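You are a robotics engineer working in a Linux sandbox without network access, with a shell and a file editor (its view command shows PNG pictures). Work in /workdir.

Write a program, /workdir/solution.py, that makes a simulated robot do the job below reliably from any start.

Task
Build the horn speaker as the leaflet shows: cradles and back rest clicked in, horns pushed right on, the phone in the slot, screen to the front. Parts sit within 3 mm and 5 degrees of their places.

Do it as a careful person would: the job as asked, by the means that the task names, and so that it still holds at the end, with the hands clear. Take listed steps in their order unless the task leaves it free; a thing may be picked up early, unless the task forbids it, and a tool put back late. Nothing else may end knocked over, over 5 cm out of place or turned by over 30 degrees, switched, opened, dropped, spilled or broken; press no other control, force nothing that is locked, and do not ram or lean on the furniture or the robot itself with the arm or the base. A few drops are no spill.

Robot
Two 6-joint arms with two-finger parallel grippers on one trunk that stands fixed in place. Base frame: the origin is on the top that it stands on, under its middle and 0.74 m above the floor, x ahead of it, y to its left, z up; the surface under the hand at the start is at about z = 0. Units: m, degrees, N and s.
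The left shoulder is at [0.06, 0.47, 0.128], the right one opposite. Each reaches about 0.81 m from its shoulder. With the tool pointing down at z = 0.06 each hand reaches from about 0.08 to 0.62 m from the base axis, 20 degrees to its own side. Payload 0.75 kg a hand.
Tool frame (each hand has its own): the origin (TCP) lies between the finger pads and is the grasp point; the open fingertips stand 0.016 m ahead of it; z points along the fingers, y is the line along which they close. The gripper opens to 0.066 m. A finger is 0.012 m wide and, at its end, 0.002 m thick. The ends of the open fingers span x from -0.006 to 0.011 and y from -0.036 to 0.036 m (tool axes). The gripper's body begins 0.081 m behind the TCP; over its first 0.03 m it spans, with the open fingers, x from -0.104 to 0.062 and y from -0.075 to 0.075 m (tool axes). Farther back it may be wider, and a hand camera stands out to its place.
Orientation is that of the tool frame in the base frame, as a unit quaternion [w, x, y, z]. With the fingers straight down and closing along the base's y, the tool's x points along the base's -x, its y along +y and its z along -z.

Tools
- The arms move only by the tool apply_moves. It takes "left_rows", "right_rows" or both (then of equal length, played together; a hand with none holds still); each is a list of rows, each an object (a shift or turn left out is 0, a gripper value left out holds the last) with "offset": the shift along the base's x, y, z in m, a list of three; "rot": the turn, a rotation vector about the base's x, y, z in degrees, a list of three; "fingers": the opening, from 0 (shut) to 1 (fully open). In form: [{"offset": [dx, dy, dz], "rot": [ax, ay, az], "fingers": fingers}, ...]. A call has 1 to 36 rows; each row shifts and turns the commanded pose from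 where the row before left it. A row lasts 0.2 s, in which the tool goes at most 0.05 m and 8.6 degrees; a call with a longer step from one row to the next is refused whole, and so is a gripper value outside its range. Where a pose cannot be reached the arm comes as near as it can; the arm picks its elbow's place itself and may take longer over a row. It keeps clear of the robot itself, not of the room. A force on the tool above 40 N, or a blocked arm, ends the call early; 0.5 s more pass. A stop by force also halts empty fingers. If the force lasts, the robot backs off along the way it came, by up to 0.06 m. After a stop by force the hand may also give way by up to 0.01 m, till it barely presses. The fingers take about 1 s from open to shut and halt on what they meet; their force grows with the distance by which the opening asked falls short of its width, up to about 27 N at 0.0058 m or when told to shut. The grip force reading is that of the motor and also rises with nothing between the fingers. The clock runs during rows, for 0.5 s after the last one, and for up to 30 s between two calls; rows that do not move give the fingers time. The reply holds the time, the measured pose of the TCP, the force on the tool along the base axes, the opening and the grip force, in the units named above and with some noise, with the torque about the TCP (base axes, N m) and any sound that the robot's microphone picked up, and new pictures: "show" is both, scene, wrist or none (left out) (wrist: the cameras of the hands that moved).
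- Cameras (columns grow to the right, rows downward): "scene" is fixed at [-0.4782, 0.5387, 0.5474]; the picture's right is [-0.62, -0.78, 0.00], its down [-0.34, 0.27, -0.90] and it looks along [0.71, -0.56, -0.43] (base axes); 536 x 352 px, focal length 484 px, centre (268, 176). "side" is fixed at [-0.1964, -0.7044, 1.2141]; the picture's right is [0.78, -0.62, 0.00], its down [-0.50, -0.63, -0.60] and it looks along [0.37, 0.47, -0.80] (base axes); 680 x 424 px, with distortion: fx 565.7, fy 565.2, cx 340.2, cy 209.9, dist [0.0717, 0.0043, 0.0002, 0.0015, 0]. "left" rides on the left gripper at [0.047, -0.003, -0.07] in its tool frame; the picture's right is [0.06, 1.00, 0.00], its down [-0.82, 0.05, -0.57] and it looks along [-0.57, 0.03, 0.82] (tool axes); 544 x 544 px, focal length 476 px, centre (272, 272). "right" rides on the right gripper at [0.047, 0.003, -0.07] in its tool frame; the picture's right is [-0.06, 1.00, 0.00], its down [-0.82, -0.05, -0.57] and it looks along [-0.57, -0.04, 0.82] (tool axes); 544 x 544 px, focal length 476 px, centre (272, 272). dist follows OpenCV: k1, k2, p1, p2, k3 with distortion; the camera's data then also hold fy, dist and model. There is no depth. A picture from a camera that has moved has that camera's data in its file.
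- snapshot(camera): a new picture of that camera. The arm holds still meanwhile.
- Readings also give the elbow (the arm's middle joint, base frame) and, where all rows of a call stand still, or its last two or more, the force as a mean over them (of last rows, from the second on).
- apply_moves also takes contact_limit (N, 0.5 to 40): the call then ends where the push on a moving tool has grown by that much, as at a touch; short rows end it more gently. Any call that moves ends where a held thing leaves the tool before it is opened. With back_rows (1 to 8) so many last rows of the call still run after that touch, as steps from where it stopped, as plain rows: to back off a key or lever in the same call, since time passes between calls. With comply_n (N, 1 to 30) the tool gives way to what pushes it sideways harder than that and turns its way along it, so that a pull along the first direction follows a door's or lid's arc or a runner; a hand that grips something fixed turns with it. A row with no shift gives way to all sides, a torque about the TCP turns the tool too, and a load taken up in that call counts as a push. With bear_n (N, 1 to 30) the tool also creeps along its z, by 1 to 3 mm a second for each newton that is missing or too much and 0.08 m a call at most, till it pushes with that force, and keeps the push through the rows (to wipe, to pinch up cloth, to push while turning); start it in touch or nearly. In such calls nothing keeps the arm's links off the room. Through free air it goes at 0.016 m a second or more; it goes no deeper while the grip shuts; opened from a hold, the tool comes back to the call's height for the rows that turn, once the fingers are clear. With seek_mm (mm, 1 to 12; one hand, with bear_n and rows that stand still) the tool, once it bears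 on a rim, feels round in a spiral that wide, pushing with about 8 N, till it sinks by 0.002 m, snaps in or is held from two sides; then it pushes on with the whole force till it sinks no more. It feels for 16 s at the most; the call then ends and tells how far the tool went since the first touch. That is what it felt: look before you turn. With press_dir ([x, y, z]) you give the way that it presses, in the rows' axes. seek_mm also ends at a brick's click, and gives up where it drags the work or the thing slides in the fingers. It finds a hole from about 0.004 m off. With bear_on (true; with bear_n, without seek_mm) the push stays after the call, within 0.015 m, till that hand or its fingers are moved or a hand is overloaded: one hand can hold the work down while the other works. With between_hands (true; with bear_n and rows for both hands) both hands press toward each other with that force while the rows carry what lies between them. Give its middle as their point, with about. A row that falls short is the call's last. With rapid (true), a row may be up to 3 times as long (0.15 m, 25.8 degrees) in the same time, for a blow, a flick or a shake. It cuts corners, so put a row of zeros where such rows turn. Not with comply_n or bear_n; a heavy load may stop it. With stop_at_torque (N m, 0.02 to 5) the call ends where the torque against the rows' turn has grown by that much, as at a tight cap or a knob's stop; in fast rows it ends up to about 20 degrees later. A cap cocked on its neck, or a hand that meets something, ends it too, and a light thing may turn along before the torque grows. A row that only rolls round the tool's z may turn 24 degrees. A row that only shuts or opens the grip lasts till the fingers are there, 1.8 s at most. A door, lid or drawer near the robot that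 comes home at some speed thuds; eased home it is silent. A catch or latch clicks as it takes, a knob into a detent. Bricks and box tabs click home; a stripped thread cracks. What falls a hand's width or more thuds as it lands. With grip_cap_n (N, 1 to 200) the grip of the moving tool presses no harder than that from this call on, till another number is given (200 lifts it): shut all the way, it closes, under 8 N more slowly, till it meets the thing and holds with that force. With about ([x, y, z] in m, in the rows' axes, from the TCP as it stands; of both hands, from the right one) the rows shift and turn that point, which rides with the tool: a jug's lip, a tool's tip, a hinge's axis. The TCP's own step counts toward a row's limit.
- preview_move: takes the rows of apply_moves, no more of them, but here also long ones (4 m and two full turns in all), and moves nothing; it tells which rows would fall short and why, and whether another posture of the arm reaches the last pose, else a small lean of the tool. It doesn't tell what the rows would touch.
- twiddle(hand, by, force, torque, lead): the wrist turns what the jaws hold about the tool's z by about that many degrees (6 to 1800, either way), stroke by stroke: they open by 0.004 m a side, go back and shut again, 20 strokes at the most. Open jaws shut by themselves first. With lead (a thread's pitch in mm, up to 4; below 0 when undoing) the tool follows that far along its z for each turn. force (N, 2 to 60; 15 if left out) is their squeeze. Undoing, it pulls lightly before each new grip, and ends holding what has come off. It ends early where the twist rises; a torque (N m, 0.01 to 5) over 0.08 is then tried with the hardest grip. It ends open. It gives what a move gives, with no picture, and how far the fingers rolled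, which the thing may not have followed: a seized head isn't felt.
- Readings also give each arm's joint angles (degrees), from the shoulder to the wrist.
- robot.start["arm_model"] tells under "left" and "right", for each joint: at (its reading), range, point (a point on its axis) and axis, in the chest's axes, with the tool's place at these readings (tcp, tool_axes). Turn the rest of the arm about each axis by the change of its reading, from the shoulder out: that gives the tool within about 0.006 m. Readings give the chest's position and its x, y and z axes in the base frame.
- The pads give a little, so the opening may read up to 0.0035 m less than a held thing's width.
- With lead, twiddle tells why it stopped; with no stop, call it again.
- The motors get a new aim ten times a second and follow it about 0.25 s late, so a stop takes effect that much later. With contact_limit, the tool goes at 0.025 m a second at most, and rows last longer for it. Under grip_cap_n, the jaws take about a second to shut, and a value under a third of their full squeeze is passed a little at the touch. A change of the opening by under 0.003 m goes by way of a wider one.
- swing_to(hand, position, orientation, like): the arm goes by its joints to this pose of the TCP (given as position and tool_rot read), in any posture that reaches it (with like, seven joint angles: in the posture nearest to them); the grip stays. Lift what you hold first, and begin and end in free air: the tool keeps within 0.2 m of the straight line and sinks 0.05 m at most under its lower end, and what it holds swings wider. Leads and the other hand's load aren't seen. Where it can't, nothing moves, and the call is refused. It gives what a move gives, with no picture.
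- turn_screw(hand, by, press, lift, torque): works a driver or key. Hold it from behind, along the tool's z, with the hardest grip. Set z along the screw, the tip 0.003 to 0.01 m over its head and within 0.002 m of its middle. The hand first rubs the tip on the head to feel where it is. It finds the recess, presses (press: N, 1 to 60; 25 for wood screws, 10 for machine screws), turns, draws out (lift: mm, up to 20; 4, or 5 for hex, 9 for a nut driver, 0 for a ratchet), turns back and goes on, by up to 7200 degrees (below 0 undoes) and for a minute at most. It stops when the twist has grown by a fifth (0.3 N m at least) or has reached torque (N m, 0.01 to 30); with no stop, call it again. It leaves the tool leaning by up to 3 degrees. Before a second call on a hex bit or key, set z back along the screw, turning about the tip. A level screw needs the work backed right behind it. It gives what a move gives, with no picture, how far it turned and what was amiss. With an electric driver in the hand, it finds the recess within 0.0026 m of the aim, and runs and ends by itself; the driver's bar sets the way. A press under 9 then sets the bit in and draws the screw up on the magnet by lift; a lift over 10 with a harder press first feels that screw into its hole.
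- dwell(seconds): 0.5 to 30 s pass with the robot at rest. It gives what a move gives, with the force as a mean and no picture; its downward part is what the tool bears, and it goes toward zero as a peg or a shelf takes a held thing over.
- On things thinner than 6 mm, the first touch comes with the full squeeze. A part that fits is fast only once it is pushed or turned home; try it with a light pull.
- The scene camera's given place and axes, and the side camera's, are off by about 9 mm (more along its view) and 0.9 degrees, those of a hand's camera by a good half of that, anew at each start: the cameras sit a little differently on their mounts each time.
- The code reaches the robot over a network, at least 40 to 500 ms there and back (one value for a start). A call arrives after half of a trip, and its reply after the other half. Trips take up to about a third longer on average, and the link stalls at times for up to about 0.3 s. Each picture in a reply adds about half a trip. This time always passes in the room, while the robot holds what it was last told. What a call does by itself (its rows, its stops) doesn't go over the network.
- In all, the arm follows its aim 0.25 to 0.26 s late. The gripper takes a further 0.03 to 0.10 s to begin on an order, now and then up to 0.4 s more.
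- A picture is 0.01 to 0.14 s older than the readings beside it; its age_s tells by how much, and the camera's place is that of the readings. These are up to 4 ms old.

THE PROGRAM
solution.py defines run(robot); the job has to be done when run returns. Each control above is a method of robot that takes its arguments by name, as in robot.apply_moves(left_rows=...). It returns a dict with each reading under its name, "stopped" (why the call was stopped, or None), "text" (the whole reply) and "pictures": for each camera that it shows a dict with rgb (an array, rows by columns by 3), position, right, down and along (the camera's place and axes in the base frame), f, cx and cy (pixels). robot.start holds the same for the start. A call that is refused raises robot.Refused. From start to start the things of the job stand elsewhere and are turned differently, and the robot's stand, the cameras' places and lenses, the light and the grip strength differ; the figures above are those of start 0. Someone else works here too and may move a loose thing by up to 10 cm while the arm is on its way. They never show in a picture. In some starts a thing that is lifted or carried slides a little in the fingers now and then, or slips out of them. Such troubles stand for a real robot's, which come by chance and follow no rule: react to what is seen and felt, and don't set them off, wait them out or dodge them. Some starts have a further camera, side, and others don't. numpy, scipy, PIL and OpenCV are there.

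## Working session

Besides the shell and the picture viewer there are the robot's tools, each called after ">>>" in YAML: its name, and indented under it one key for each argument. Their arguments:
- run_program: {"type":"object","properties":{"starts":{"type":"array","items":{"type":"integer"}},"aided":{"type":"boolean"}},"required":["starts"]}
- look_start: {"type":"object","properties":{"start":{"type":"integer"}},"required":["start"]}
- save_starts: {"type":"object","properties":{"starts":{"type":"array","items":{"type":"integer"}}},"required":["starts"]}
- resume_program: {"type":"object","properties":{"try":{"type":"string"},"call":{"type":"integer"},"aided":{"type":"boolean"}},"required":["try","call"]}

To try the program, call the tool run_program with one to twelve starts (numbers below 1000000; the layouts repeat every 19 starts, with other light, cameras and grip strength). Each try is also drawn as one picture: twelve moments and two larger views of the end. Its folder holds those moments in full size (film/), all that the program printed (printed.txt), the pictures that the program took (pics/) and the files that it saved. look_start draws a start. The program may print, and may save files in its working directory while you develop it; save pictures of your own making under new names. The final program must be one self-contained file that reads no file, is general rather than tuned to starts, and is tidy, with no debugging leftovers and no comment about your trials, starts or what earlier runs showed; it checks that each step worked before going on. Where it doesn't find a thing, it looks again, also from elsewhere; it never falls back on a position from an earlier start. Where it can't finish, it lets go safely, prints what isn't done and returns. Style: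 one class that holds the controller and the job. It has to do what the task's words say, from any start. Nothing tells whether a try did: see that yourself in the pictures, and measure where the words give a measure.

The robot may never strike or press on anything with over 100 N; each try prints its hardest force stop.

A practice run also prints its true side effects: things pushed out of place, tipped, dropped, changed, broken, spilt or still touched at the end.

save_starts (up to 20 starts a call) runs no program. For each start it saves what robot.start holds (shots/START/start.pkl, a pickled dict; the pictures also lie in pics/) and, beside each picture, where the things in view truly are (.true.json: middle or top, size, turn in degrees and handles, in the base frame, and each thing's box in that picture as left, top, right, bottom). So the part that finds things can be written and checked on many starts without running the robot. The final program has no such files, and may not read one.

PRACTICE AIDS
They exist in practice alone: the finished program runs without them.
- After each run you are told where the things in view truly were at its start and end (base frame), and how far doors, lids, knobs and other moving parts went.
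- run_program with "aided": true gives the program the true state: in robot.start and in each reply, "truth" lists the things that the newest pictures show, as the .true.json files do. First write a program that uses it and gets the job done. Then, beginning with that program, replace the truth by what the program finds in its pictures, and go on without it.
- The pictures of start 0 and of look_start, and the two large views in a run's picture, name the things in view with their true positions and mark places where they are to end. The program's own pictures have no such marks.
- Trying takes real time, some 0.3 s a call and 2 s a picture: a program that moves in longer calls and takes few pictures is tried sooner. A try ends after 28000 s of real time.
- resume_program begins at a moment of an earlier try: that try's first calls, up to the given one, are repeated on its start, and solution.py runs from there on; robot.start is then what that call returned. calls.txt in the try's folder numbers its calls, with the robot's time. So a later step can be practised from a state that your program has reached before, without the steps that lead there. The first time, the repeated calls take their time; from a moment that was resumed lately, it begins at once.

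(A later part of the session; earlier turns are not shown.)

```bash
cd /workdir && cat src/e_seeing.py src/f_finding.py
```

```text
    # ------------------------------------------------------------------------------------ seeing

    def new_view(self, picture, hand):
        pose = shift(*1000 * np.array(picture["position"]))
        pose[:3, :3] = Rotation.from_matrix(np.array([picture[k] for k in ("right", "down", "along")]).T).as_matrix()
        return SimpleNamespace(
            hand=hand, pose=pose, focal=picture["f"], centre=np.array([picture["cx"], picture["cy"]]) - 0.5,
            image=cv2.GaussianBlur(picture["rgb"].astype(np.float32), (0, 0), 0.7),
            size=np.array(picture["rgb"].shape[1::-1]))

    def photograph(self, hand):
        """A picture from a hand's camera, with the camera's pose as far as the arm's is known."""
        self.readings = self.robot.apply_moves(**{hand + "_rows": [{"offset": [0, 0, 0]}]}, show="wrist")
        view = self.new_view(self.readings["pictures"][hand], hand)
        view.joints = {each: self.joints(each) for each in HANDS}
        view.openings = {each: self.opening(each) for each in HANDS}
        self.expect(view)
        return view

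    def camera_rates(self, view):
        arm = self.arms[view.hand]
        chain = arm_chain(arm, view.joints[view.hand])
        return np.kron(np.eye(2), self.footing[:3, :3]) @ error_rates(chain, (chain.tool @ arm.mount)[:3, 3])

    def camera(self, view):
        return self.tool(view.hand, view.joints[view.hand]) @ self.arms[view.hand].mount

    def expect(self, view):
        rates = self.camera_rates(view)
        view.pose = view.expected = self.camera(view)
        view.doubt = np.sqrt(np.diag(rates @ self.arms[view.hand].doubt @ rates.T)) + spread(0.5, 0.2)

    def learn(self, view):
        """Updates the arm's errors by where the camera was found to be."""
        arm, rates = self.arms[view.hand], self.camera_rates(view)
        noise = np.linalg.inv(view.information / 6 + np.diag(spread(50, 20) ** -2)) + np.diag(spread(0.3, 0.1) ** 2)
        gain = arm.doubt @ rates.T @ np.linalg.inv(rates @ arm.doubt @ rates.T + noise)
        arm.errors = arm.errors + gain @ gap(self.camera(view), view.pose)
        arm.doubt = arm.doubt - gain @ rates @ arm.doubt + np.diag(ERROR_DRIFT ** 2)

    def scene(self, view, poses=None):
        """All that is known to stand before a view; poses overrides where things are."""
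        tool, other = view.pose @ inverse(self.arms[view.hand].mount), OTHER[view.hand]
        scene = self.arm_solids(other, view.joints[other], view.openings[other], load=(None, None))
        for finger_name, side in (("finger+", 1), ("finger-", -1)):
            scene[finger_name] = (MODELS[finger_name], tool @ shift(y=side * view.openings[view.hand] / 2))
        held = {arm.part: self.pose_of(arm.part) for arm in self.arms.values() if arm.part}
        for name, pose in {**self.at, **held, **(poses or {})}.items():
            hand = self.holder(name)
            if hand:  # the arm has crept since the picture was taken
                pose = self.tool(hand, view.joints[hand]) @ inverse(self.tool(hand)) @ pose
            scene[name] = (MODELS[KIND[name]], pose)
        return scene

    def landmarks(self):
        return [name for name in self.at if name not in ["stand", "leaflet", *self.placed]]

    def fit(self, views, guesses=None, doubts=None, radii=(8, 5, 3, 2, 2), cameras=True):
        """Fits the cameras' poses, and those of the guessed things, to the edges in the pictures.

        Gives for each guessed thing its pose, and the number and share of its edge points that match.
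        """
        guesses = guesses or {}
        poses, loose = dict(guesses), list(guesses)
        names = loose + [name for name in self.landmarks() if cameras and name not in loose]
        doubt = [doubts[name] for name in loose] + [view.doubt if cameras else spread(1e-3, 1e-3) for view in views]
        prior = np.concatenate(doubt) ** -2 * 4
        middles = [shift(*MODELS[KIND[name]].middle) for name in loose]
        for radius in radii:
            columns = []
            for v, view in enumerate(views):
                edges = visible_edges(view, self.scene(view, poses), names)
                offset, weight = match_edges(view, edges, radius)
                rate = np.zeros((len(offset), len(loose) + len(views), 6))
                rate[:, len(loose) + v] = -edge_rates(view, edges, view.pose[:3, 3])
                for k, name in enumerate(loose):
                    rate[:, k] = edge_rates(view, edges, (poses[name] @ middles[k])[:3, 3]) * (edges.owner == k)[:, None]
                columns.append((rate.reshape(len(offset), len(prior)), offset, weight, edges.owner, np.full(len(offset), v)))
            rates, offsets, weights, owners, sources = (np.concatenate(column) for column in zip(*columns))
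            pull = [gap(poses[name] @ middle, guesses[name] @ middle) for name, middle in zip(loose, middles)]
            pull += [gap(view.pose, view.expected) * cameras for view in views]
            step, information = robust_step(rates, offsets, weights, radius, prior, np.concatenate(pull))
            for k, name in enumerate(loose):
                poses[name] = nudged(poses[name] @ middles[k], step[6 * k:6 * k + 6]) @ inverse(middles[k])
            for k, view in enumerate(views if cameras else [], len(loose)):
                view.pose = nudged(view.pose, step[6 * k:6 * k + 6])
        matched = (weights > 0) & (np.abs(offsets - rates @ step) < 1)

        def tally(among):
            return matched[among].sum(), matched[among].sum() / max(among.sum(), 1)

        for v, view in enumerate(views if cameras else []):
            own = slice(6 * (len(loose) + v), 6 * (len(loose) + v + 1))
            steady = np.isin(owners, [k for k, name in enumerate(names) if name in self.landmarks()]) & (sources == v)
            count, view.share = tally(steady)
            view.found = count > 80 and view.share > 0.45
            view.information = information[own, own]
        return {name: SimpleNamespace(pose=poses[name], **dict(zip(("count", "share"), tally(owners == k))))
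                for k, name in enumerate(loose)}

    def locate(self, view):
        """Finds the camera's true pose from the known things that it shows; tells if they match."""
        doubt = view.doubt[3:].max()
        if doubt > 0.5:
            edges = visible_edges(view, self.scene(view), self.landmarks())
            reach = min(3 * doubt + 1, 8)
            swings, rolls = np.arange(-reach, reach, 0.5), np.arange(-(reach // 1.5), reach // 1.5 + 1) * 1.5
            poses = pose_grid(about_x=swings, about_y=swings, about_z=rolls) @ inverse(view.pose)
            view.pose = inverse(poses[template_scores(view, edges, poses).argmax()])
        self.fit([view], radii=(10, 7, 5, 3, 2, 2) if doubt > 0.5 else (6, 3, 2))
        if not view.found:
            view.pose = view.expected
        return view.found

    def look(self, hand):
        view = self.photograph(hand)
        self.locate(view)
        return view

    def trace(self, views, name, guess, pivot, reach):
        """Searches round a guessed pose, by moves of about reach at the pivot, for where a part's edges match."""
        edges = [visible_edges(view, self.scene(view, {name: guess}), [name]) for view in views]
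        shown = [(view, edge, view.focal / np.linalg.norm(edge.points - view.pose[:3, 3], axis=1).mean())
                 for view, edge in zip(views, edges) if len(edge.points)]
        steps, best = np.zeros((1, 6)), guess
        for part, blur in ((1, 1.8), (0.3, 1.1), (0.1, 0.6)) if shown else ():
            tries = np.repeat(steps, 3000 // len(steps), 0) + self.random.normal(0, part * reach, (3000, 6))
            steps = np.vstack([steps, tries])
            moves = pivot @ poses_from(steps) @ inverse(pivot)
            scores = sum(template_scores(view, edge, inverse(view.pose) @ moves, max(blur * scale, 1.5))
                         * np.sqrt(len(edge.points)) for view, edge, scale in shown)
            steps, best = steps[np.argsort(-scores)[:30]], moves[scores.argmax()] @ guess
        fits = [self.fit(views, {name: pose}, {name: spread(3, 3)}, cameras=False)[name] for pose in (guess, best)]
        return max(fits, key=lambda found: found.count * found.share)

    def measure(self, views, name=None, wide=1.0):
        """Updates the arms' errors and the poses of the speaker's parts; a named part is searched for more widely."""
        guesses = {each: self.pose_of(each) for each in ["base", *self.placed]}
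        doubts = {each: PLAY[KIND[each]] for each in guesses}
        found = self.fit(views, guesses, doubts)
        if name:
            guess, hand = self.pose_of(name), self.holder(name)
            pivot, reach = shift(*carry(guess, MODELS[KIND[name]].middle)), spread((5, 5, 2), (2, 2, 4))
            if hand:
                slip = next((view.pose @ inverse(view.expected) for view in views if view.hand == hand), np.eye(4))
                guess, pivot, reach = slip @ guess, slip @ self.tool(hand) @ PINCH, spread((5, 0.7, 6), (0.7, 8, 0.7))
            guesses = {each: thing.pose for each, thing in found.items()}
            guesses[name], doubts[name] = self.trace(views, name, guess, pivot, wide * reach).pose, spread(2, 2)
            found = self.fit(views, guesses, doubts, radii=(4, 3, 2))
        for view in views:
            if view.found:
                self.learn(view)
        for each, thing in found.items():
            thing.sure = thing.share > 0.45 and thing.count > 25
            if thing.sure:
                self.set_pose(each, thing.pose)
        return found.get(name)

    def calibrate_mount(self, views):
        """Finds where the camera sits on its hand from the outline of the fingers in its pictures."""
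        arm = self.arms[views[0].hand]
        corners = np.array([(-23.8, 6.6, -50), (0.3, 0, 16), (10.3, 0, 16), (10.3, 1.5, 16), (19.4, 21.5, -30)])

        def outline(view, mount):
            points, across, half = [], [], view.openings[view.hand] / 2
            for side, (a, b, count) in itertools.product(BOTH, ((1, 0, 30), (1, 2, 10), (3, 4, 30))):
                end = corners[a] + (corners[b] - corners[a]) * (0.45 if count > 10 else 1)
                line = np.linspace(corners[a], end, count + 2)[1:-1] + (0, half, 0)
                pixels = project(view, carry(inverse(mount), line * (1, side, 1)))
                inner = project(view, carry(inverse(mount), (4, side * (half + 5), 2)))
                normal = (pixels[-1] - pixels[0])[::-1] * (-1, 1)
                normal *= np.sign(normal @ (pixels[0] - inner)) / np.linalg.norm(normal)
                points.append(line * (1, side, 1))
                across.append(np.tile(normal, (count, 1)))
            points = np.vstack(points)
            return SimpleNamespace(points=points, across=np.vstack(across), step=np.ones((len(points), 3)),
                                   pixels=project(view, carry(inverse(mount), points)))

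        across, along = np.arange(-12, 12.1, 1), np.arange(-20, 20.1, 2.5)
        poses = pose_grid(across, across, along) @ inverse(arm.mount)
        scores = sum(template_scores(view, outline(view, arm.mount), poses, blur=3) for view in views)
        mount = inverse(poses[scores.argmax()])
        for radius in (10, 6, 4, 3, 2, 2):
            rates, offsets, weights = [], [], []
            for view in views:
                edges = outline(view, mount)
                offset, weight = match_edges(view, edges, radius)
                rates.append(-edge_rates(SimpleNamespace(pose=mount, focal=view.focal), edges, mount[:3, 3]))
                offsets.append(offset)
                weights.append(weight * ((edges.pixels > 2) & (edges.pixels < view.size - 3)).all(1))
            step, _ = robust_step(np.vstack(rates), np.concatenate(offsets), np.concatenate(weights), radius,
                                  spread(5, 0.3) ** -2 * 4, gap(mount, arm.mount))
            mount = nudged(mount, step)
        arm.mount = mount

    def find_board(self, view):
        """Looks for the board all over the table; leaves the view's pose in the board's frame."""
        self.expect(view)
        seen_from = view.pose
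        edges = visible_edges(view, self.things(), ["base"])
        moves = pose_grid(np.arange(-100, 101, 5), np.arange(-160, 161, 5), about_z=np.arange(-24, 25, 4))
        scores = template_scores(view, edges, inverse(seen_from) @ moves, blur=3)
        for _ in range(4):
            best = moves[scores.argmax()]
            view.pose = view.expected = inverse(best) @ seen_from
            view.doubt = spread(20, 4)
            self.fit([view], radii=(14, 10, 7))
            view.expected, view.doubt = view.pose, spread(10, 1.5)
            if self.locate(view) and view.share > 0.55:
                return True
            scores[np.linalg.norm(moves[:, :3, 3] - best[:3, 3], axis=1) < 20] = 0
        return False

    def viewpoint(self, hand, focus, yaw, lean, distance, avoid=(), subject=()):
        """Joint angles from which the camera sees a point, as near to the wanted way as there is room."""
        arm = self.arms[hand]
        others = [self.arm_solids(OTHER[hand]), *avoid]
        obstacles = {**self.things(), **{(i, name): solid for i, solids in enumerate(others) for name, solid in solids.items()}}
        screen = {**self.things(subject), **{name: solid for name, solid in others[-1].items() if name not in subject}}
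        changes = itertools.product((0, -15, 15, -30, 30, -50, 50), (0, -10, 10, -20, 20, -35), (0, 35, 70, -25, 120))
        for d_yaw, d_lean, d_far in sorted(changes, key=lambda c: abs(c[0]) / 15 + abs(c[1]) / 10 + abs(c[2]) / 30):
            camera = pointing(yaw + d_yaw, lean + d_lean) @ arm.mount
            camera[:3, 3] = focus - (distance + d_far) * (camera[:3, 2] - 0.08 * camera[:3, 1])
            joints = self.solve(hand, camera @ inverse(arm.mount))
            if joints is None or self.clearance(self.arm_solids(hand, joints, FULL_OPENING), obstacles, 26) < 25:
                continue
            lens = SimpleNamespace(pose=camera, focal=500.0, centre=np.zeros(2))
            spot = carry(inverse(camera), focus)
            pixels = project(lens, spot) + [(0, 0), (30, 0), (-30, 0), (0, 30), (0, -30)]
            if (cast(lens, pixels, screen)[0] > spot[2] - 45).sum() >= 4:
                return joints
        return None

    def look_at(self, hand, focus, yaw, lean, distance, **options):
        """A located picture of a point, or None if there is no room for the camera."""
        joints = self.viewpoint(hand, np.array(focus, float), yaw, lean, distance, **options)
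        if joints is None:
            return None
        self.travel(hand, joints, fingers=FULL_OPENING)
        return self.look(hand)

    def survey(self):
        """Finds the board, and calibrates the cameras' mounts and the arms. Gives the pictures."""
        self.at = {}
        for hand in HANDS:
            self.park(hand)
        views = {hand: [] for hand in HANDS}
        for hand in HANDS:
            for y, z, yaw, opening in ((190, 230, -90, 30), (220, 250, -80, 48), (200, 240, -95, 66)):
                tool = shift(190, SIDE[hand] * y, z) @ pointing(SIDE[hand] * yaw) @ poses_from(self.random.normal(0, spread(5, 1), (1, 6)))[0]
                self.travel(hand, arm_joints(self.arms[hand], tool), fingers=opening, rest=3)
                views[hand].append(self.photograph(hand))
            self.calibrate_mount(views[hand])
        self.at = {"board": np.eye(4), "base": np.eye(4), **HOLDERS}
        firsts = [next(filter(self.find_board, views[hand][::-1]), None) for hand in HANDS]
        if not all(firsts):
            raise RuntimeError("the parts board isn't in sight")
        found, read = (np.array([pose[:2, 3] for pose in poses])
                       for poses in ([view.pose for view in firsts], map(self.camera, firsts)))
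        change = turn(z=(np.arctan2(*(found[0] - found[1])[::-1]) - np.arctan2(*(read[0] - read[1])[::-1])) / RAD)
        change[:2, 3] = found.mean(0) - change[:2, :2] @ read.mean(0)
        self.footing = self.at["stand"] = change @ self.footing
        for first in firsts:
            self.learn(first)
            for view in views[first.hand]:
                if view is not first:
                    self.expect(view)
                    if self.locate(view):
                        self.learn(view)
        return views["left"] + views["right"]

    # ----------------------------------------------------------------------------------- finding

    def lookouts(self, hand):
        """Pictures, one after another, of the table on a hand's side."""
        for focus, yaw, lean, distance in (((130, 250, 30), -20, -15, 330), ((130, 90, 40), -35, -10, 310),
                                           ((60, 200, 30), -110, -25, 330), ((60, 340, 30), -10, -25, 330),
                                           ((-70, 150, 20), -130, -20, 320), ((230, 330, 20), -30, -15, 300)):
            side = SIDE[hand]
            view = self.look_at(hand, np.array(focus) * (1, side, 1), side * yaw, lean, distance)
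            if view:
                self.measure([view])
                yield view

    def find_leaflet(self, views):
        shape = MODELS["leaflet"]
        del self.at["leaflet"]
        maps = [colour_map(view, self.scene(view)) for view in views]
        poses = pose_grid(np.arange(220, 381, 20), np.arange(-250, 251, 25), about_z=np.arange(-32, 33, 8))
        poses = evolve(maps, shape, poses, self.random, spread((15, 15, 0), (0, 0, 5)), 4, 4)
        fits = [self.fit(views, {"leaflet": pose}, {"leaflet": spread((10, 20, 0.01), (0.01, 0.01, 4))},
                         radii=(20, 14, 10, 7, 5, 3), cameras=False)["leaflet"] for pose in poses]
        self.at["leaflet"] = max(fits, key=lambda found: found.count).pose

    def judge(self, views, maps, name, poses):
        """Of these poses of a part and their look-alikes, the one that the pictures bear out best."""
        shape = MODELS[KIND[name]]

        def tried(pose):
            found = self.fit(views, {name: pose}, {name: spread(8, 8)}, radii=(10, 7, 5, 3, 2), cameras=False)[name]
            found.colour = colour_scores(maps, shape, found.pose[None], 600)[0]
            found.sure = found.share > 0.55 and found.count > 100 and found.colour > 0.05
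            found.merit = max(found.colour, 0.01) * found.share ** 2 * (carry(found.pose, shape.corners)[:, 2].min() > -4)
            return found

        best = max(map(tried, poses), key=lambda found: found.merit)
        return max([best, *(tried(best.pose @ flip) for flip in FLIPS[KIND[name]][1:])], key=lambda found: found.merit)

    def recognise(self, views, name):
        """Searches pictures for a part, anywhere and in any stance."""
        shape = MODELS[KIND[name]]
        self.at.pop(name, None)
        maps = [colour_map(view, self.scene(view)) for view in views]
        poses = evolve(maps, shape, proposals(maps, shape, self.random), self.random, spread(12, 15), 7, 30)
        return self.judge(views, maps, name, poses)

    def look_round(self, point, distance, subject):
        """Pictures of a point from two sides, by the hand that is nearer to it."""
        hand = "left" if carry(inverse(self.footing), point)[1] > 0 else "right"
        self.park(OTHER[hand])
        away = point - carry(self.footing, self.arms[hand].shoulder)
        yaw = np.arctan2(away[1], away[0]) / RAD
        views = [self.look_at(hand, point, yaw + change, -5, distance, subject=subject) for change in (-45, 45)]
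        views = [view for view in views if view]
        if views:
            self.measure(views)
        return views

    def hunt(self, name, views=()):
        """Finds a part that isn't where it was thought to be: near there first, then all over the table."""
        views, shape = list(views), MODELS[KIND[name]]
        self.at.pop(name, None)
        if not views:
            views = self.look_round(np.r_[self.last_seen[name][:2], 25], 330, [])
        further = itertools.chain(*map(self.lookouts, HANDS[::1 if self.last_seen[name][1] > 0 else -1]))
        while True:
            found = self.recognise(views, name) if views else None
            if found and found.colour > 0.05:
                self.at[name] = found.pose
                close = self.look_round(carry(found.pose, shape.middle), 230, [name])
                del self.at[name]
                views = views[-8:] + close
                found = self.recognise(views, name)
                self.note("hunt", name, carry(found.pose, shape.middle), found.pose[2, :3], "%.2f %.2f" % (found.share, found.colour), found.count)
                if found.sure and close:
                    self.at[name] = found.pose
                    return
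            more = list(itertools.islice(further, 2))
            if not more:
                raise RuntimeError(f"the {name} is nowhere to be seen")
            views = views[-8:] + more

    def take_stock(self):
        """Finds out where everything is."""
        views = self.survey()
        self.at["leaflet"] = shift(270)
        for hand in HANDS:
            self.park(OTHER[hand])
            views += itertools.islice(self.lookouts(hand), 3 if hand == "left" else 2)
        self.find_leaflet(views)
        missing = ["duct"]
        for name, pose in HOLDERS.items():
            found = self.fit(views, {name: pose}, {name: spread(1.5, 2)}, cameras=False)[name]
            self.note("stock", name, "%.2f" % found.share, gap(pose, found.pose))
            self.at[name] = found.pose
            if found.share < 0.5:
                missing.append(name)
                del self.at[name]
        for name in missing:
            found = self.recognise(views, name)
            self.note("found", name, carry(found.pose, MODELS[KIND[name]].middle), found.pose[2, :3], "%.2f %.2f" % (found.share, found.colour), found.count)
            if found.sure:
                self.at[name] = found.pose
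            else:
                self.hunt(name, views)
```

```bash
cd /workdir && cat src/g_handling.py src/h_job.py
```

```text
    # ---------------------------------------------------------------------------------- handling

    def strain(self, hand, tool):
        """How awkward a pose of the tool is for the arm; infinite where it can't be taken."""
        joints = self.solve(hand, tool) if tool[2, 2] < -0.3 else None
        if joints is None:
            return np.inf
        lean = np.arccos(np.clip(-tool[2, 2], -1, 1)) / RAD
        tight = np.minimum(joints - JOINT_LOW, JOINT_HIGH - joints)
        return (lean / 25) ** 2 + (np.clip(1 - tight / 25, 0, 1) ** 2).sum() * 3 + abs(joints[5]) / 200

    def room(self, hand, name, tool, grip, width, obstacles):
        """The opening with which the hand best fits round a part, and the room that it then has."""
        joints = self.solve(hand, tool)
        part = {name: (MODELS[KIND[name]], tool @ grip)}
        solids = self.arm_solids(hand, joints, width + 3, load=(None, None))
        if self.clearance(solids, part, 2) < 0.5:
            return 0, -np.inf
        options = []
        for play in (10, 7, 4):
            opening = min(width + 2 * play, FULL_OPENING)
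            clear = self.clearance(self.arm_solids(hand, joints, opening, load=(None, None)), obstacles, 8)
            options.append((min(clear, (opening - width) / 2), opening))
            if clear >= play or clear >= 8:
                break
        clear, opening = max(options)
        return opening, clear

    def choose_grasp(self, name, places, hands=HANDS):
        """The best way to take a part from where it is to one of these poses, or None."""
        kind, source = KIND[name], self.at[name]
        obstacles = self.things([name])
        options = []
        for (point, axis, width, cost), angle, side in itertools.product(GRASPS[kind], range(0, 360, 10), BOTH):
            across = side * np.eye(3)[axis]
            along = turn(*across * angle)[:3, :3] @ np.roll(across, 1)
            pinch = shift(*point)
            pinch[:3, :3] = np.array([np.cross(across, along), across, along]).T
            grip = PINCH @ inverse(pinch)
            for hand in hands:
                first = cost + self.strain(hand, source @ inverse(grip)) / 2
                for place in places if np.isfinite(first) else ():
                    total = first + self.strain(hand, place @ inverse(grip))
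                    if np.isfinite(total):
                        options.append(SimpleNamespace(hand=hand, grip=grip, width=width, place=place, cost=total))
        best = None
        for grasp in sorted(options, key=lambda option: option.cost):
            if best and grasp.cost >= best.cost:
                break
            hand, tool = grasp.hand, source @ inverse(grasp.grip)
            grasp.opening, clear = self.room(hand, name, tool, grasp.grip, grasp.width, obstacles)
            if clear < 1.5:
                continue
            end = grasp.place @ inverse(grasp.grip)
            grasp.parting, end_clear = self.room(hand, name, end, grasp.grip, grasp.width, obstacles)
            ways = [self.solve(hand, pose) for pose in (tool @ shift(z=-55), shift(z=50) @ tool, shift(z=45) @ end)]
            if end_clear < 2 or any(joints is None for joints in ways):
                continue
            grasp.cost += (max(6 - clear, 0) + max(6 - end_clear, 0)) / 1.5
            if not best or grasp.cost < best.cost:
                best = grasp
        return best

    def reach_for(self, name, grasp):
        """Brings the open hand over a part and measures the part from there."""
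        hand = grasp.hand
        joints = self.solve(hand, self.at[name] @ inverse(grasp.grip) @ shift(z=-55), slack=4)
        if joints is None:
            raise RuntimeError(f"the {name} is out of the {hand} arm's reach")
        self.travel(hand, joints, fingers=FULL_OPENING)
        return self.measure([self.look(hand)], name)

    def take_hold(self, name, grasp):
        hand, arm = grasp.hand, self.arms[grasp.hand]
        tool = self.at[name] @ inverse(grasp.grip)
        self.grip(hand, grasp.opening)
        self.settle(hand, tool @ shift(z=-35), within=1.5, tries=2)
        if self.glide(hand, tool, contact_limit=10):
            raise RuntimeError(f"the {hand} hand met something on its way to the {name}")
        self.settle(hand, tool, within=1.2, tries=2)
        self.grip(hand, 0)
        if not grasp.width - 4.5 < self.opening(hand) < grasp.width + 1.5:
            self.grip(hand, grasp.opening)
            raise RuntimeError(f"the fingers missed the {name}")
        arm.part, arm.grasp, arm.grip = name, grasp, inverse(self.tool(hand)) @ self.at.pop(name)

    def pick(self, name, grasp):
        """Makes sure that a part is still there, takes it and lifts it clear."""
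        before = self.at[name]
        self.last_seen[name] = carry(before, MODELS[KIND[name]].middle)
        found = self.reach_for(name, grasp)
        self.note("pick", "%.2f" % found.share, found.count, gap(before, found.pose))
        if not found.sure:
            del self.at[name]
            raise RuntimeError(f"the {name} isn't where it was")
        if max(sizes(gap(before, found.pose))) > 6:
            raise RuntimeError(f"the {name} has been moved")
        self.take_hold(name, grasp)
        if self.glide(grasp.hand, shift(z=50) @ self.tool(grasp.hand)):
            raise RuntimeError(f"the {name} didn't come up freely")

    def bring(self, hand, pose, pace=12.0, **options):
        """Moves the held part straight to a pose."""
        return self.glide(hand, pose @ inverse(self.arms[hand].grip), pace, **options)

    def present(self, hand, hover, place):
        """Holds a part ready near its place and measures how it sits in the fingers, from several sides."""
        arm, watcher = self.arms[hand], OTHER[hand]
        name, shape = arm.part, MODELS[KIND[arm.part]]
        if sizes(gap(self.pose_of(name), hover))[0] > 30:
            self.park(watcher)
            joints = self.solve(hand, shift(z=25) @ hover @ inverse(arm.grip), slack=4)
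            if joints is None:
                raise RuntimeError(f"the {hand} arm can't take the {name} to its place")
            self.travel(hand, joints)
        self.bring(hand, hover)
        placing = self.solve(hand, place @ inverse(arm.grip), slack=8)
        avoid = [self.arm_solids(hand, placing)] if placing is not None else []
        focus = carry(hover, shape.middle * (1, 1, 0.4))
        views = [self.look_at(watcher, focus, SIDE[hand] * yaw, 20, 210, avoid=avoid, subject=[name])
                 for yaw in ((90,) if KIND[name] == "horn" else (130, 50))]
        views = [view for view in views if view] + [self.photograph(hand)]
        g0 = arm.grip
        found = self.measure(views, name)
        if not found.sure or found.share < 0.55:
            found = self.measure(views, name, wide=2.5)
        self.note("present", "%.2f" % found.share, found.count, gap(g0, arm.grip), [round(v.share, 2) for v in views]); self.views = views
        if not found.sure:
            raise RuntimeError(f"it can't be made out how the {name} sits in the fingers")

    def glance(self, hand):
        """Measures the held part again with both cameras from where they are."""
        self.views = [self.look(OTHER[hand]), self.photograph(hand)]
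        return self.measure(self.views, self.arms[hand].part)

    def open_hand(self, hand):
        arm = self.arms[hand]
        self.relax(hand)
        self.at[arm.part], arm.part = self.pose_of(arm.part), None
        self.grip(hand, arm.grasp.parting)

    def draw_back(self, hand):
        self.glide(hand, self.tool(hand) @ shift(z=-55))

    def plug(self, hand, place):
        """Puts a tab into its slot, one corner first, and presses it till it clicks. Tells if it did."""
        arm = self.arms[hand]
        axis, half = TABS[KIND[arm.part]]
        along, up = place[:3, axis], place[:3, 2]
        across = np.cross(up, along)
        corner = shift(*half * np.eye(3)[axis])
        mouth = place @ corner @ shift(z=8)
        tilt = np.cross((0, 0, 7), np.eye(3)[axis])
        self.snapped = False

        def tip():
            return (self.pose_of(arm.part) @ corner)[:3, 3]

        def offset():
            return np.array([along, across, up]) @ (tip() - mouth[:3, 3])

        def sweep(reach):
            return [self.swing(hand, tip(), across * (side * reach - offset()[1])) for side in (1, -1, 0)]

        for height, pace in ((15, 12), (8, 3), (2.5, 3)):
            self.bring(hand, shift(*height * up - 3 * along) @ mouth @ turn(*tilt) @ inverse(corner), pace)
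        self.note("above", offset())
        self.rub(hand, [self.swing(hand, tip(), (-3 - offset()[0]) * along - offset()[1] * across)], -up, 1, rest=6)
        for reach in (2.5, 3, 4, 5):
            self.note("touch", offset(), self.force(hand))
            if offset()[2] < -1.5 or offset()[0] > -0.5:
                break
            self.rub(hand, sweep(reach), -up, 1)
        if offset()[2] > -1.5:
            return False
        pushed = 0
        while offset()[0] < -0.4 and pushed < 6:
            push = self.flex(hand, tip(), 2 * along)
            self.rub(hand, [push / 2] + [push + change for change in sweep(1)], -up, 1, pace=1.2)
            pushed += 2
            self.note("push", offset(), self.force(hand), gap(place, self.pose_of(arm.part))[3:])
        part = self.pose_of(arm.part) @ corner
        upright = self.solve(hand, nudged(part, np.r_[0, 0, 0, gap(part, mouth)[3:]]) @ inverse(arm.grip @ corner), 8)
        change = upright - self.joints(hand)
        self.rub(hand, [change * (i + 1) / 8 for i in range(8)] + [change + side for side in sweep(1)], -up, 2, pace=1.2)
        self.note("upright", gap(place, self.pose_of(arm.part)), self.force(hand), self.snapped)
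        if gap(place, self.pose_of(arm.part))[2] > 6:
            return False
        self.rub(hand, [self.flex(hand, tip(), -pushed * along)], -up, 3, pace=4)
        for newtons in (6, 10, 15):
            self.note("press", gap(place, self.pose_of(arm.part)), self.force(hand), self.snapped)
            if self.snapped:
                break
            self.rub(hand, [], -up, newtons, rest=8)
        return self.snapped

    def lower(self, hand, place, depth, across):
        """Lowers a part into its place, feeling across where it catches. Tells if it got there."""
        name = self.arms[hand].part

        def height():
            return (self.pose_of(name) - place)[2, 3]

        for above in (14, 8, 3):
            self.bring(hand, shift(z=depth + above) @ place, pace=4)
        self.note("above", gap(place, self.pose_of(name)))
        reaches = [4, 3, 2]
        for _ in range(16):
            before = height()
            self.bring(hand, shift(z=max(before - 10, -1)) @ place, pace=2, contact_limit=5)
            self.note("slide", gap(place, self.pose_of(name)), self.force(hand), bool(self.readings["stopped"]))
            if height() < 1:
                return True
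            if before - height() < 1.5:
                self.glance(hand)
                self.note("glance", gap(place, self.pose_of(name)))
                if height() < 2 or not reaches:
                    break
                reach, point = reaches.pop(), self.pose_of(name)[:3, 3]
                off = across @ (point - place[:3, 3])
                self.rub(hand, [self.swing(hand, point, across * (side * reach - off)) for side in (1, -1, 0)], DOWN, 2)
                self.note("feel", gap(place, self.pose_of(name)), self.force(hand))
        return height() < 2

    def slide_on(self, hand, place):
        """Slides a horn over the end of the duct, watching that the duct stays. Tells if it went on."""
        name, depth = self.arms[hand].part, DEPTHS["horn"]

        def seat():
            return self.place_for(name, place, "duct")

        def left():
            return -(inverse(seat()) @ self.pose_of(name))[0, 3]

        for out in (10, 5, 3, 3):
            self.bring(hand, seat() @ shift(-depth - out), pace=3)
            self.note("before", gap(seat(), self.pose_of(name)))
            if out == 3 and np.abs((inverse(seat()) @ self.pose_of(name))[1:3, 3]).max() < 1.1:
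                break
        start = seat()
        for goal, lag in ((depth - 4, 2.5), (depth - 12, 5), (9, 6), (0.5, 7)):
            self.bring(hand, start @ shift(-goal), pace=2)
            self.glance(hand)
            self.note("on", goal, gap(seat(), self.pose_of(name)), self.at["duct"][:3, 3], self.force(hand))
            if left() > goal + lag + max(0, (inverse(start) @ place)[0, 3]):
                break
        return left() < 14

    def note(self, *words):
        print("  ", *words)

    # --------------------------------------------------------------------------------------- job

    def place_for(self, name, near, parent="base"):
        """Where a part belongs, as the base or the duct now stands, turned as like to a pose as it may be."""
        frame = self.at["base"]
        if parent == "duct":
            frame = self.pose_of("duct") @ inverse(inverse(frame) @ self.place_for("duct", self.pose_of("duct")))
        return min((frame @ PLACES[name] @ alike for alike in ALIKE[KIND[name]]), key=lambda pose: sizes(gap(pose, near))[1])

    def error(self, name, parent="base"):
        """How far a part's middle is shifted, and the part turned, from its place."""
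        pose, middle = self.pose_of(name), shift(*MODELS[KIND[name]].middle)
        return gap(self.place_for(name, pose, parent) @ middle, pose @ middle)

    def fetch(self, name):
        """Gets a part into a hand so that it can go into its place from there."""
        if name not in self.at:
            self.hunt(name)
        places = [self.at["base"] @ PLACES[name] @ alike for alike in ALIKE[KIND[name]]]
        grasp = self.choose_grasp(name, places)
        if grasp is None:
            raise RuntimeError(f"the {name} can't be taken hold of where it lies")
        self.note(name, grasp.hand, "cost %.1f" % grasp.cost, carry(inverse(grasp.grip), PINCH[:3, 3]), inverse(grasp.grip)[:3, 2], grasp.opening, grasp.parting)
        self.park(OTHER[grasp.hand])
        self.pick(name, grasp)

    def mount(self, name):
        """Puts a part into its place, from wherever it is, and checks that it sits there."""
        if not self.holder(name):
            self.fetch(name)
        hand, kind = self.holder(name), KIND[name]
        place = self.place_for(name, self.arms[hand].grasp.place)
        way = place[:3, 0] if kind == "horn" else DOWN
        hover = shift(*-way * (DEPTHS[kind] + 16)) @ shift(-12 if kind == "phone" else 0) @ place
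        self.present(hand, hover, place)
        self.mark(name)
        place = self.place_for(name, place, "duct" if kind == "phone" else "base")
        if kind in TABS:
            went_in = self.plug(hand, place)
        elif kind == "horn":
            went_in = self.slide_on(hand, place)
        else:
            went_in = self.lower(hand, place, DEPTHS[kind], place[:3, 1 if kind == "duct" else 0])
        if not went_in:
            self.relax(hand)
            out = way @ (self.pose_of(name) - hover)[:3, 3]
            self.bring(hand, shift(*-way * out) @ self.pose_of(name), pace=4)
            raise RuntimeError(f"the {name} didn't go into its place")
        self.open_hand(hand)
        self.draw_back(hand)
        self.last_seen[name] = place[:3, 3]
        self.views = [self.look(each) for each in HANDS]
        found = self.measure(self.views, name)
        self.note("result", "%.2f" % found.share, self.error(name), "t %.0f" % self.readings["time_s"])
        if not found.sure:
            del self.at[name]
            raise RuntimeError(f"the {name} isn't to be seen in its place")
        distance, angle = sizes(self.error(name))
        if distance > {"horn": 18, "duct": 7}.get(kind, 5) or angle > 12:
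            raise RuntimeError(f"the {name} doesn't sit in its place")
        self.placed.append(name)

    def press_horns(self):
        """Takes a horn in each hand and pushes both right on at once, with the duct in the middle."""
        names = {hand: hand + " horn" for hand in HANDS}
        for hand, name in names.items():
            self.park(hand)
        for hand, name in names.items():
            pose = self.at[name]
            upright = inverse(self.at["base"] @ PLACES[name]) @ self.place_for(name, pose)
            grip = PINCH @ inverse(shift(25, 0, 6) @ pointing(0, 28)) @ upright
            grasp = SimpleNamespace(hand=hand, grip=grip, width=50, opening=FULL_OPENING, parting=FULL_OPENING)
            self.reach_for(name, grasp)
            self.take_hold(name, grasp)
        for squeeze in (1.5, 2, 3, 4, 0):
            self.views = [self.photograph(hand) for hand in HANDS]
            self.measure(self.views)
            outward = [SIDE[hand] * self.error(name, "duct")[1] for hand, name in names.items()]
            self.note("press", np.array(outward), self.error("duct"), *(self.error(n)[:3] for n in names.values()), *(self.force(h) for h in HANDS))
            if max(outward) < 0.5 and abs(self.error("duct")[1]) < 0.8 or not squeeze:
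                break
            for hand, name in sorted(names.items(), key=lambda item: -SIDE[item[0]] * self.error(item[1])[1]):
                self.bring(hand, shift(z=0.3) @ self.place_for(name, self.pose_of(name)) @ shift(squeeze), pace=2)
                self.arms[hand].in_step[:] = False
        for hand in HANDS:
            self.open_hand(hand)
        for hand in HANDS:
            self.draw_back(hand)
        self.views = [self.look(hand) for hand in HANDS]
        self.measure(self.views)
        self.note("pressed", *(self.error(n) for n in self.placed))
        if max(sizes(self.error(name))[0] for name in ("duct", *names.values())) > 2.4:
            raise RuntimeError("the horns aren't right on with the duct in the middle")

    def recover(self):
        """Gets empty hands out of the work after a mishap."""
        for hand, arm in self.arms.items():
            if not arm.part and self.clearance(self.arm_solids(hand), self.things()) < 15:
                self.draw_back(hand)

    def persist(self, step, *arguments, attempts=7):
        for attempt in range(1, attempts + 1):
            try:
                return step(*arguments)
            except RuntimeError as trouble:
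                if attempt == attempts:
                    raise
                print(f"Trying again: {trouble}.")
                self.recover()

    def mark(self, name):
        pass

    def build(self):
        self.persist(self.take_stock, attempts=3)
        for name in PLACES:
            self.persist(self.mount, name)
            if name == "right horn":
                self.persist(self.press_horns, attempts=3)
        for hand in HANDS:
            self.park(hand)


def run(robot):
    SpeakerBuilder(robot).build()
```

```bash
cd /workdir && cat build.sh dev/rec.py dev/t1.py dev/t2.py dev/load.py tmp/m.py; ls runs runs/024*; cat runs/024_start9/printed.txt | cut -c1-220 | head -80; nproc; free -g
```

```text
#!/bin/bash
cd /workdir; cat src/[a-z]_*.py > solution.py
for t in "$@"; do cat $t >> solution.py; done
python3 -c "compile(open('solution.py').read(),'solution.py','exec')"


# ======== dev only ========
import pickle, time, os, copy
np.set_printoptions(suppress=True, linewidth=170, precision=2)
class Recorder:
    def __init__(s, robot):
        s.r = robot; s.start = robot.start; s.Refused = robot.Refused; s.n = 0
        s.f = open('replies.pkl', 'wb'); pickle.dump(('start', {}, robot.start), s.f)
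    def __getattr__(s, name):
        def call(**kw):
            o = getattr(s.r, name)(**kw); s.n += 1
            pickle.dump((name, kw, o), s.f); s.f.flush()
            return o
        return call
def overlay(b, view, poses=None, names=None, scale=1):
    im = cv2.resize(np.clip(view.image[:, :, ::-1], 0, 255).astype(np.uint8), None, fx=scale, fy=scale, interpolation=cv2.INTER_CUBIC)
    sc = b.scene(view, poses); E = visible_edges(view, sc, names or [n for n in sc if n in KIND and n != 'stand'])
    off, w = match_edges(view, E, 2)
    for p, o, ww in zip(E.pixels, off, w):
        cv2.circle(im, tuple(np.round(((p + .5) * scale - .5) * 8).astype(int)), 6, (0, 255, 0) if ww > 0 and abs(o) < 1 else (0, 0, 255), -1, cv2.LINE_AA, 3)
    return np.ascontiguousarray(im[::-1, ::-1])
def dump(b, path, **extra):
    pickle.dump(({k: v for k, v in b.__dict__.items() if k != 'robot'}, extra), open(path, 'wb'))
def checkpoint(b, label, **extra):
    dump(b, f'ck_{label}.pkl', n=b.robot.n, **extra); print('checkpoint', label, 'call', b.robot.n)
def restore(cls, robot, path):
    d, extra = pickle.load(open(path, 'rb'))
    b = cls.__new__(cls); b.__dict__.update(d); b.robot = Recorder(robot); b.robot.n = extra['n']; b.readings = robot.start
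    for a in b.arms.values(): a.__dict__.setdefault('in_step', np.zeros(6, bool))
    return b, extra
def truth_pose(b, name):
    t = [t for t in b.robot.start['truth'] if name in t['name']][0]
    bs = [t for t in b.robot.start['truth'] if 'speaker base' in t['name']][0]['centre']
    c = 1000 * (np.array(t['centre']) - [bs[0], bs[1], 0])
    return shift(*c) @ turn(z=t['yaw'] + 90)
def save_views(b, views, label):
    for i, v in enumerate(views): cv2.imwrite(f'{label}_{i}.png', overlay(b, v, scale=2))
class Dev(SpeakerBuilder):
    def mark(b, name):
        save_views(b, b.views, 'p_' + name.replace(' ', '_'))
    def mount(b, name):
        b.tries = getattr(b, 'tries', 0) + 1
        vs, b.views = getattr(b, 'views', None), None
        checkpoint(b, '%02d_' % b.tries + name.replace(' ', '_'))
        try: super().mount(name)
        finally:
            if b.views: save_views(b, b.views, 'e%02d_' % b.tries + name.replace(' ', '_'))
    def press_horns(b):
        b.views = None; b.tries += 1; checkpoint(b, '%02d_press' % b.tries)
        try: super().press_horns()
        finally:
            if b.views: save_views(b, b.views, 'e%02d_press' % b.tries)
def run(robot):
    Dev(Recorder(robot)).build()
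def run(robot):
    b, e = restore(SpeakerBuilder, robot, '/workdir/runs/018_start3/ck_left_horn.pkl')
    L = b.at['leaflet']; vs = []
    for y in (-160, -55):
        v = b.look_at('right', carry(L, (-50, y, 68)), 12, -10, 125, subject=['leaflet']); vs.append(v)
    vs.append(b.look_at('right', (0, -275, 53), 180, 35, 150, subject=['right horn']))
    try: vs.append(b.look_at('right', (0, -275, 53), 0, 35, 150, subject=['right horn']))
    except RuntimeError as x: print(x)
    save_views(b, vs, 'l')
"""Load a dumped controller state with the current sources."""
import sys, glob, pickle, types, os
sys.path.insert(0, '/workdir/dev')
from mont import mont
_src = ''.join(open(f).read() for f in sorted(glob.glob('/workdir/src/[a-z]_*.py'))) + open('/workdir/dev/rec.py').read()
open('/workdir/tmp/cur.py', 'w').write(_src)
sys.path.insert(0, '/workdir/tmp')
from cur import *
import cur
def load(path):
    d, extra = pickle.load(open(path, 'rb'))
    b = SpeakerBuilder.__new__(SpeakerBuilder); b.__dict__.update(d)
    for v in extra.get('views', []): v.image = v.image.astype(np.float32)
    return b, extra
def replies(run):
    out = []
    with open(run + '/replies.pkl', 'rb') as f:
        while True:
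            try: out.append(pickle.load(f))
            except EOFError: return out
import sys,cv2; sys.path.insert(0,'/workdir/dev')
from mont import mont
size=int(sys.argv[1]); cols=int(sys.argv[2])
mont([cv2.resize(cv2.imread(f),(size,size),interpolation=cv2.INTER_AREA) for f in sys.argv[3:]],cols,'/workdir/tmp/v.png')
runs:
002_start5
003_start5
004_start5
005_start5
006_start5
007_start1
008_start0
008_start12
008_start13
008_start15
008_start16
008_start17
008_start18
008_start2
008_start8
009_start5
010_start5
011_start5
012_start5
013_start5
014_start5
015_start5
016_start5
017_start5
018_start3
018_start4
018_start9
019_start3
020_start3
021_start3
022_start3
023_start3
024_start3
024_start9

runs/024_start3:
calls.txt
film
film.png
pics
printed.txt
replies.pkl
solution.py

runs/024_start9:
calls.txt
ck_01_left_cradle.pkl
ck_02_left_cradle.pkl
ck_03_left_cradle.pkl
ck_04_left_cradle.pkl
ck_05_left_cradle.pkl
ck_06_left_cradle.pkl
ck_07_left_cradle.pkl
e01_left_cradle_0.png
e01_left_cradle_1.png
e01_left_cradle_2.png
e02_left_cradle_0.png
e02_left_cradle_1.png
e02_left_cradle_2.png
e03_left_cradle_0.png
e03_left_cradle_1.png
e03_left_cradle_2.png
e04_left_cradle_0.png
e04_left_cradle_1.png
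e04_left_cradle_2.png
e05_left_cradle_0.png
e05_left_cradle_1.png
e05_left_cradle_2.png
e06_left_cradle_0.png
e06_left_cradle_1.png
e06_left_cradle_2.png
e07_left_cradle_0.png
e07_left_cradle_1.png
e07_left_cradle_2.png
film
film.png
p_left_cradle_0.png
p_left_cradle_1.png
p_left_cradle_2.png
pics
printed.txt
replies.pkl
solution.py
   stock left cradle 0.83 [ 0.04 -0.07 -0.33 -0.17 -0.   -0.12]
   stock right cradle 0.82 [-0.02 -0.44 -0.14 -0.35  0.08  0.3 ]
   stock left horn 0.80 [ 0.1   0.05 -0.18  0.05 -0.28 -0.05]
   stock right horn 0.82 [ 0.2   0.26 -2.24  0.04 -0.64 -0.06]
   stock back rest 0.87 [ 0.11  0.17  0.29  0.09 -0.02  0.09]
   stock phone 0.83 [ 0.07 -0.16  0.32 -0.06 -0.18 -0.08]
   found duct [105.17 281.02  34.82] [-0.  0.  1.] 0.80 2.80 1990
checkpoint 01_left_cradle call 26
   left cradle right cost 0.7 [ 0.  0. 17.] [ 0.  0. -1.] 20 20
   pick 0.73 95 [-2.38  0.36  2.02  0.01  1.88 -0.4 ]
   present 0.81 475 [-2.75  0.01  1.63  0.32 -2.12  0.22] [np.float64(0.85), np.float64(0.82), np.float64(0.99)]
   above [-2.84  0.45  3.15]
   touch [-2.56  0.12  2.95] [-0.43 -0.32  3.48]
   touch [-3.1  -2.77  3.9 ] [-0.98 -2.51  1.24]
   touch [-2.61 -0.62  4.25] [-1.   -1.83  1.6 ]
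   touch [-0.88  1.78  4.4 ] [ 0.18 -0.07  0.02]
Trying again: the left cradle didn't go into its place.
checkpoint 02_left_cradle call 55
   present 0.80 449 [-0.38 -0.14  0.11 -0.18 -0.05 -0.  ] [np.float64(0.85), np.float64(0.8), np.float64(0.89)]
   above [-2.41 -0.46  3.37]
   touch [-2.64 -1.18  3.61] [ 0.19 -0.18  3.43]
   touch [-3.51 -1.36  4.18] [-0.12 -0.62  0.39]
   touch [-3.63  1.19  4.22] [0.51 0.64 0.75]
   touch [-4.29 -1.08  3.76] [ 0.26 -0.56  0.81]
Trying again: the left cradle didn't go into its place.
checkpoint 03_left_cradle call 73
   present 0.79 445 [ 0.01  0.13  0.03  0.08  0.02 -0.04] [np.float64(0.84), np.float64(0.85), np.float64(0.93)]
   above [-3.03 -0.26  3.51]
   touch [-2.44  0.93  3.34] [-0.7  -1.94  1.9 ]
   touch [-0.71 -0.15  3.51] [ 0.12 -0.47  0.39]
   touch [-1.49 -1.48  4.05] [-0.79 -2.44  0.49]
   touch [-1.13 -0.76  3.42] [-0.86 -2.91  0.72]
Trying again: the left cradle didn't go into its place.
checkpoint 04_left_cradle call 91
   present 0.80 451 [ 0.26 -0.29  0.21  0.01  0.09  0.04] [np.float64(0.84), np.float64(0.8), np.float64(0.89)]
   above [-2.86 -0.28  3.64]
   touch [-3.46  0.22  2.54] [-0.3  -1.09  2.89]
   touch [-3.91 -1.74  3.22] [-0.2  -0.62  1.61]
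   touch [-4.02  0.34  3.81] [ 0.17 -0.3   0.61]
   touch [-4.1  -1.19  3.32] [-0.19 -1.27  1.1 ]
Trying again: the left cradle didn't go into its place.
checkpoint 05_left_cradle call 109
   present 0.80 447 [ 0.03  0.18 -0.23 -0.01  0.08  0.01] [np.float64(0.85), np.float64(0.84), np.float64(0.94)]
   above [-2.98 -1.68  2.57]
   touch [-2.65 -0.3   2.84] [-0.45 -2.01  3.02]
   touch [-2.53  1.13  2.94] [0.02 0.05 0.65]
   touch [-3.12 -1.97  2.95] [ 0.21 -1.74  0.83]
   touch [-2.87  0.68  2.61] [-0.52 -1.29  0.58]
Trying again: the left cradle didn't go into its place.
checkpoint 06_left_cradle call 127
   present 0.80 450 [-0.09 -0.2   0.08  0.06 -0.05  0.01] [np.float64(0.85), np.float64(0.8), np.float64(0.84)]
   above [-3.05  0.21  3.66]
   touch [-2.33  2.08  3.72] [-0.92 -2.65  2.33]
   touch [-1.25  0.11  3.48] [-0.53 -2.6   3.18]
   touch [-1.3   0.25  3.96] [-0.54 -1.55  0.  ]
   touch [-0.29  0.85  3.21] [-0.14 -0.12  1.77]
Trying again: the left cradle didn't go into its place.
checkpoint 07_left_cradle call 144
   present 0.83 481 [ 0.18  0.17 -0.02 -0.04 -0.05  0.01] [np.float64(0.85), np.float64(0.8), np.float64(0.84)]
   above [-2.4   0.52  3.48]
   touch [-2.59 -2.85  3.69] [0.22 0.96 5.11]
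   touch [-2.75 -0.28  3.36] [-0.6  -1.79  3.22]
   touch [-3.7   0.01  3.73] [-0.37 -1.76  1.93]
   touch [-3.9   2.15  3.89] [0.45 0.65 1.  ]
Traceback (most recent call last):
  File "solution.py", line 1655, in run
    Dev(Recorder(robot)).build()
    ~~~~~~~~~~~~~~~~~~~~~~~~~~^^
  File "solution.py", line 1592, in build
    self.persist(self.mount, name)
    ~~~~~~~~~~~~^^^^^^^^^^^^^^^^^^
  File "solution.py", line 1579, in persist
    return step(*arguments)
  File "solution.py", line 1646, in mount
    try: super().mount(name)
         ~~~~~~~~~~~~~^^^^^^
2
               total        used        free      shared  buff/cache   available
Mem:               3           0           3           0           0           3
Swap:              0           0           0
```

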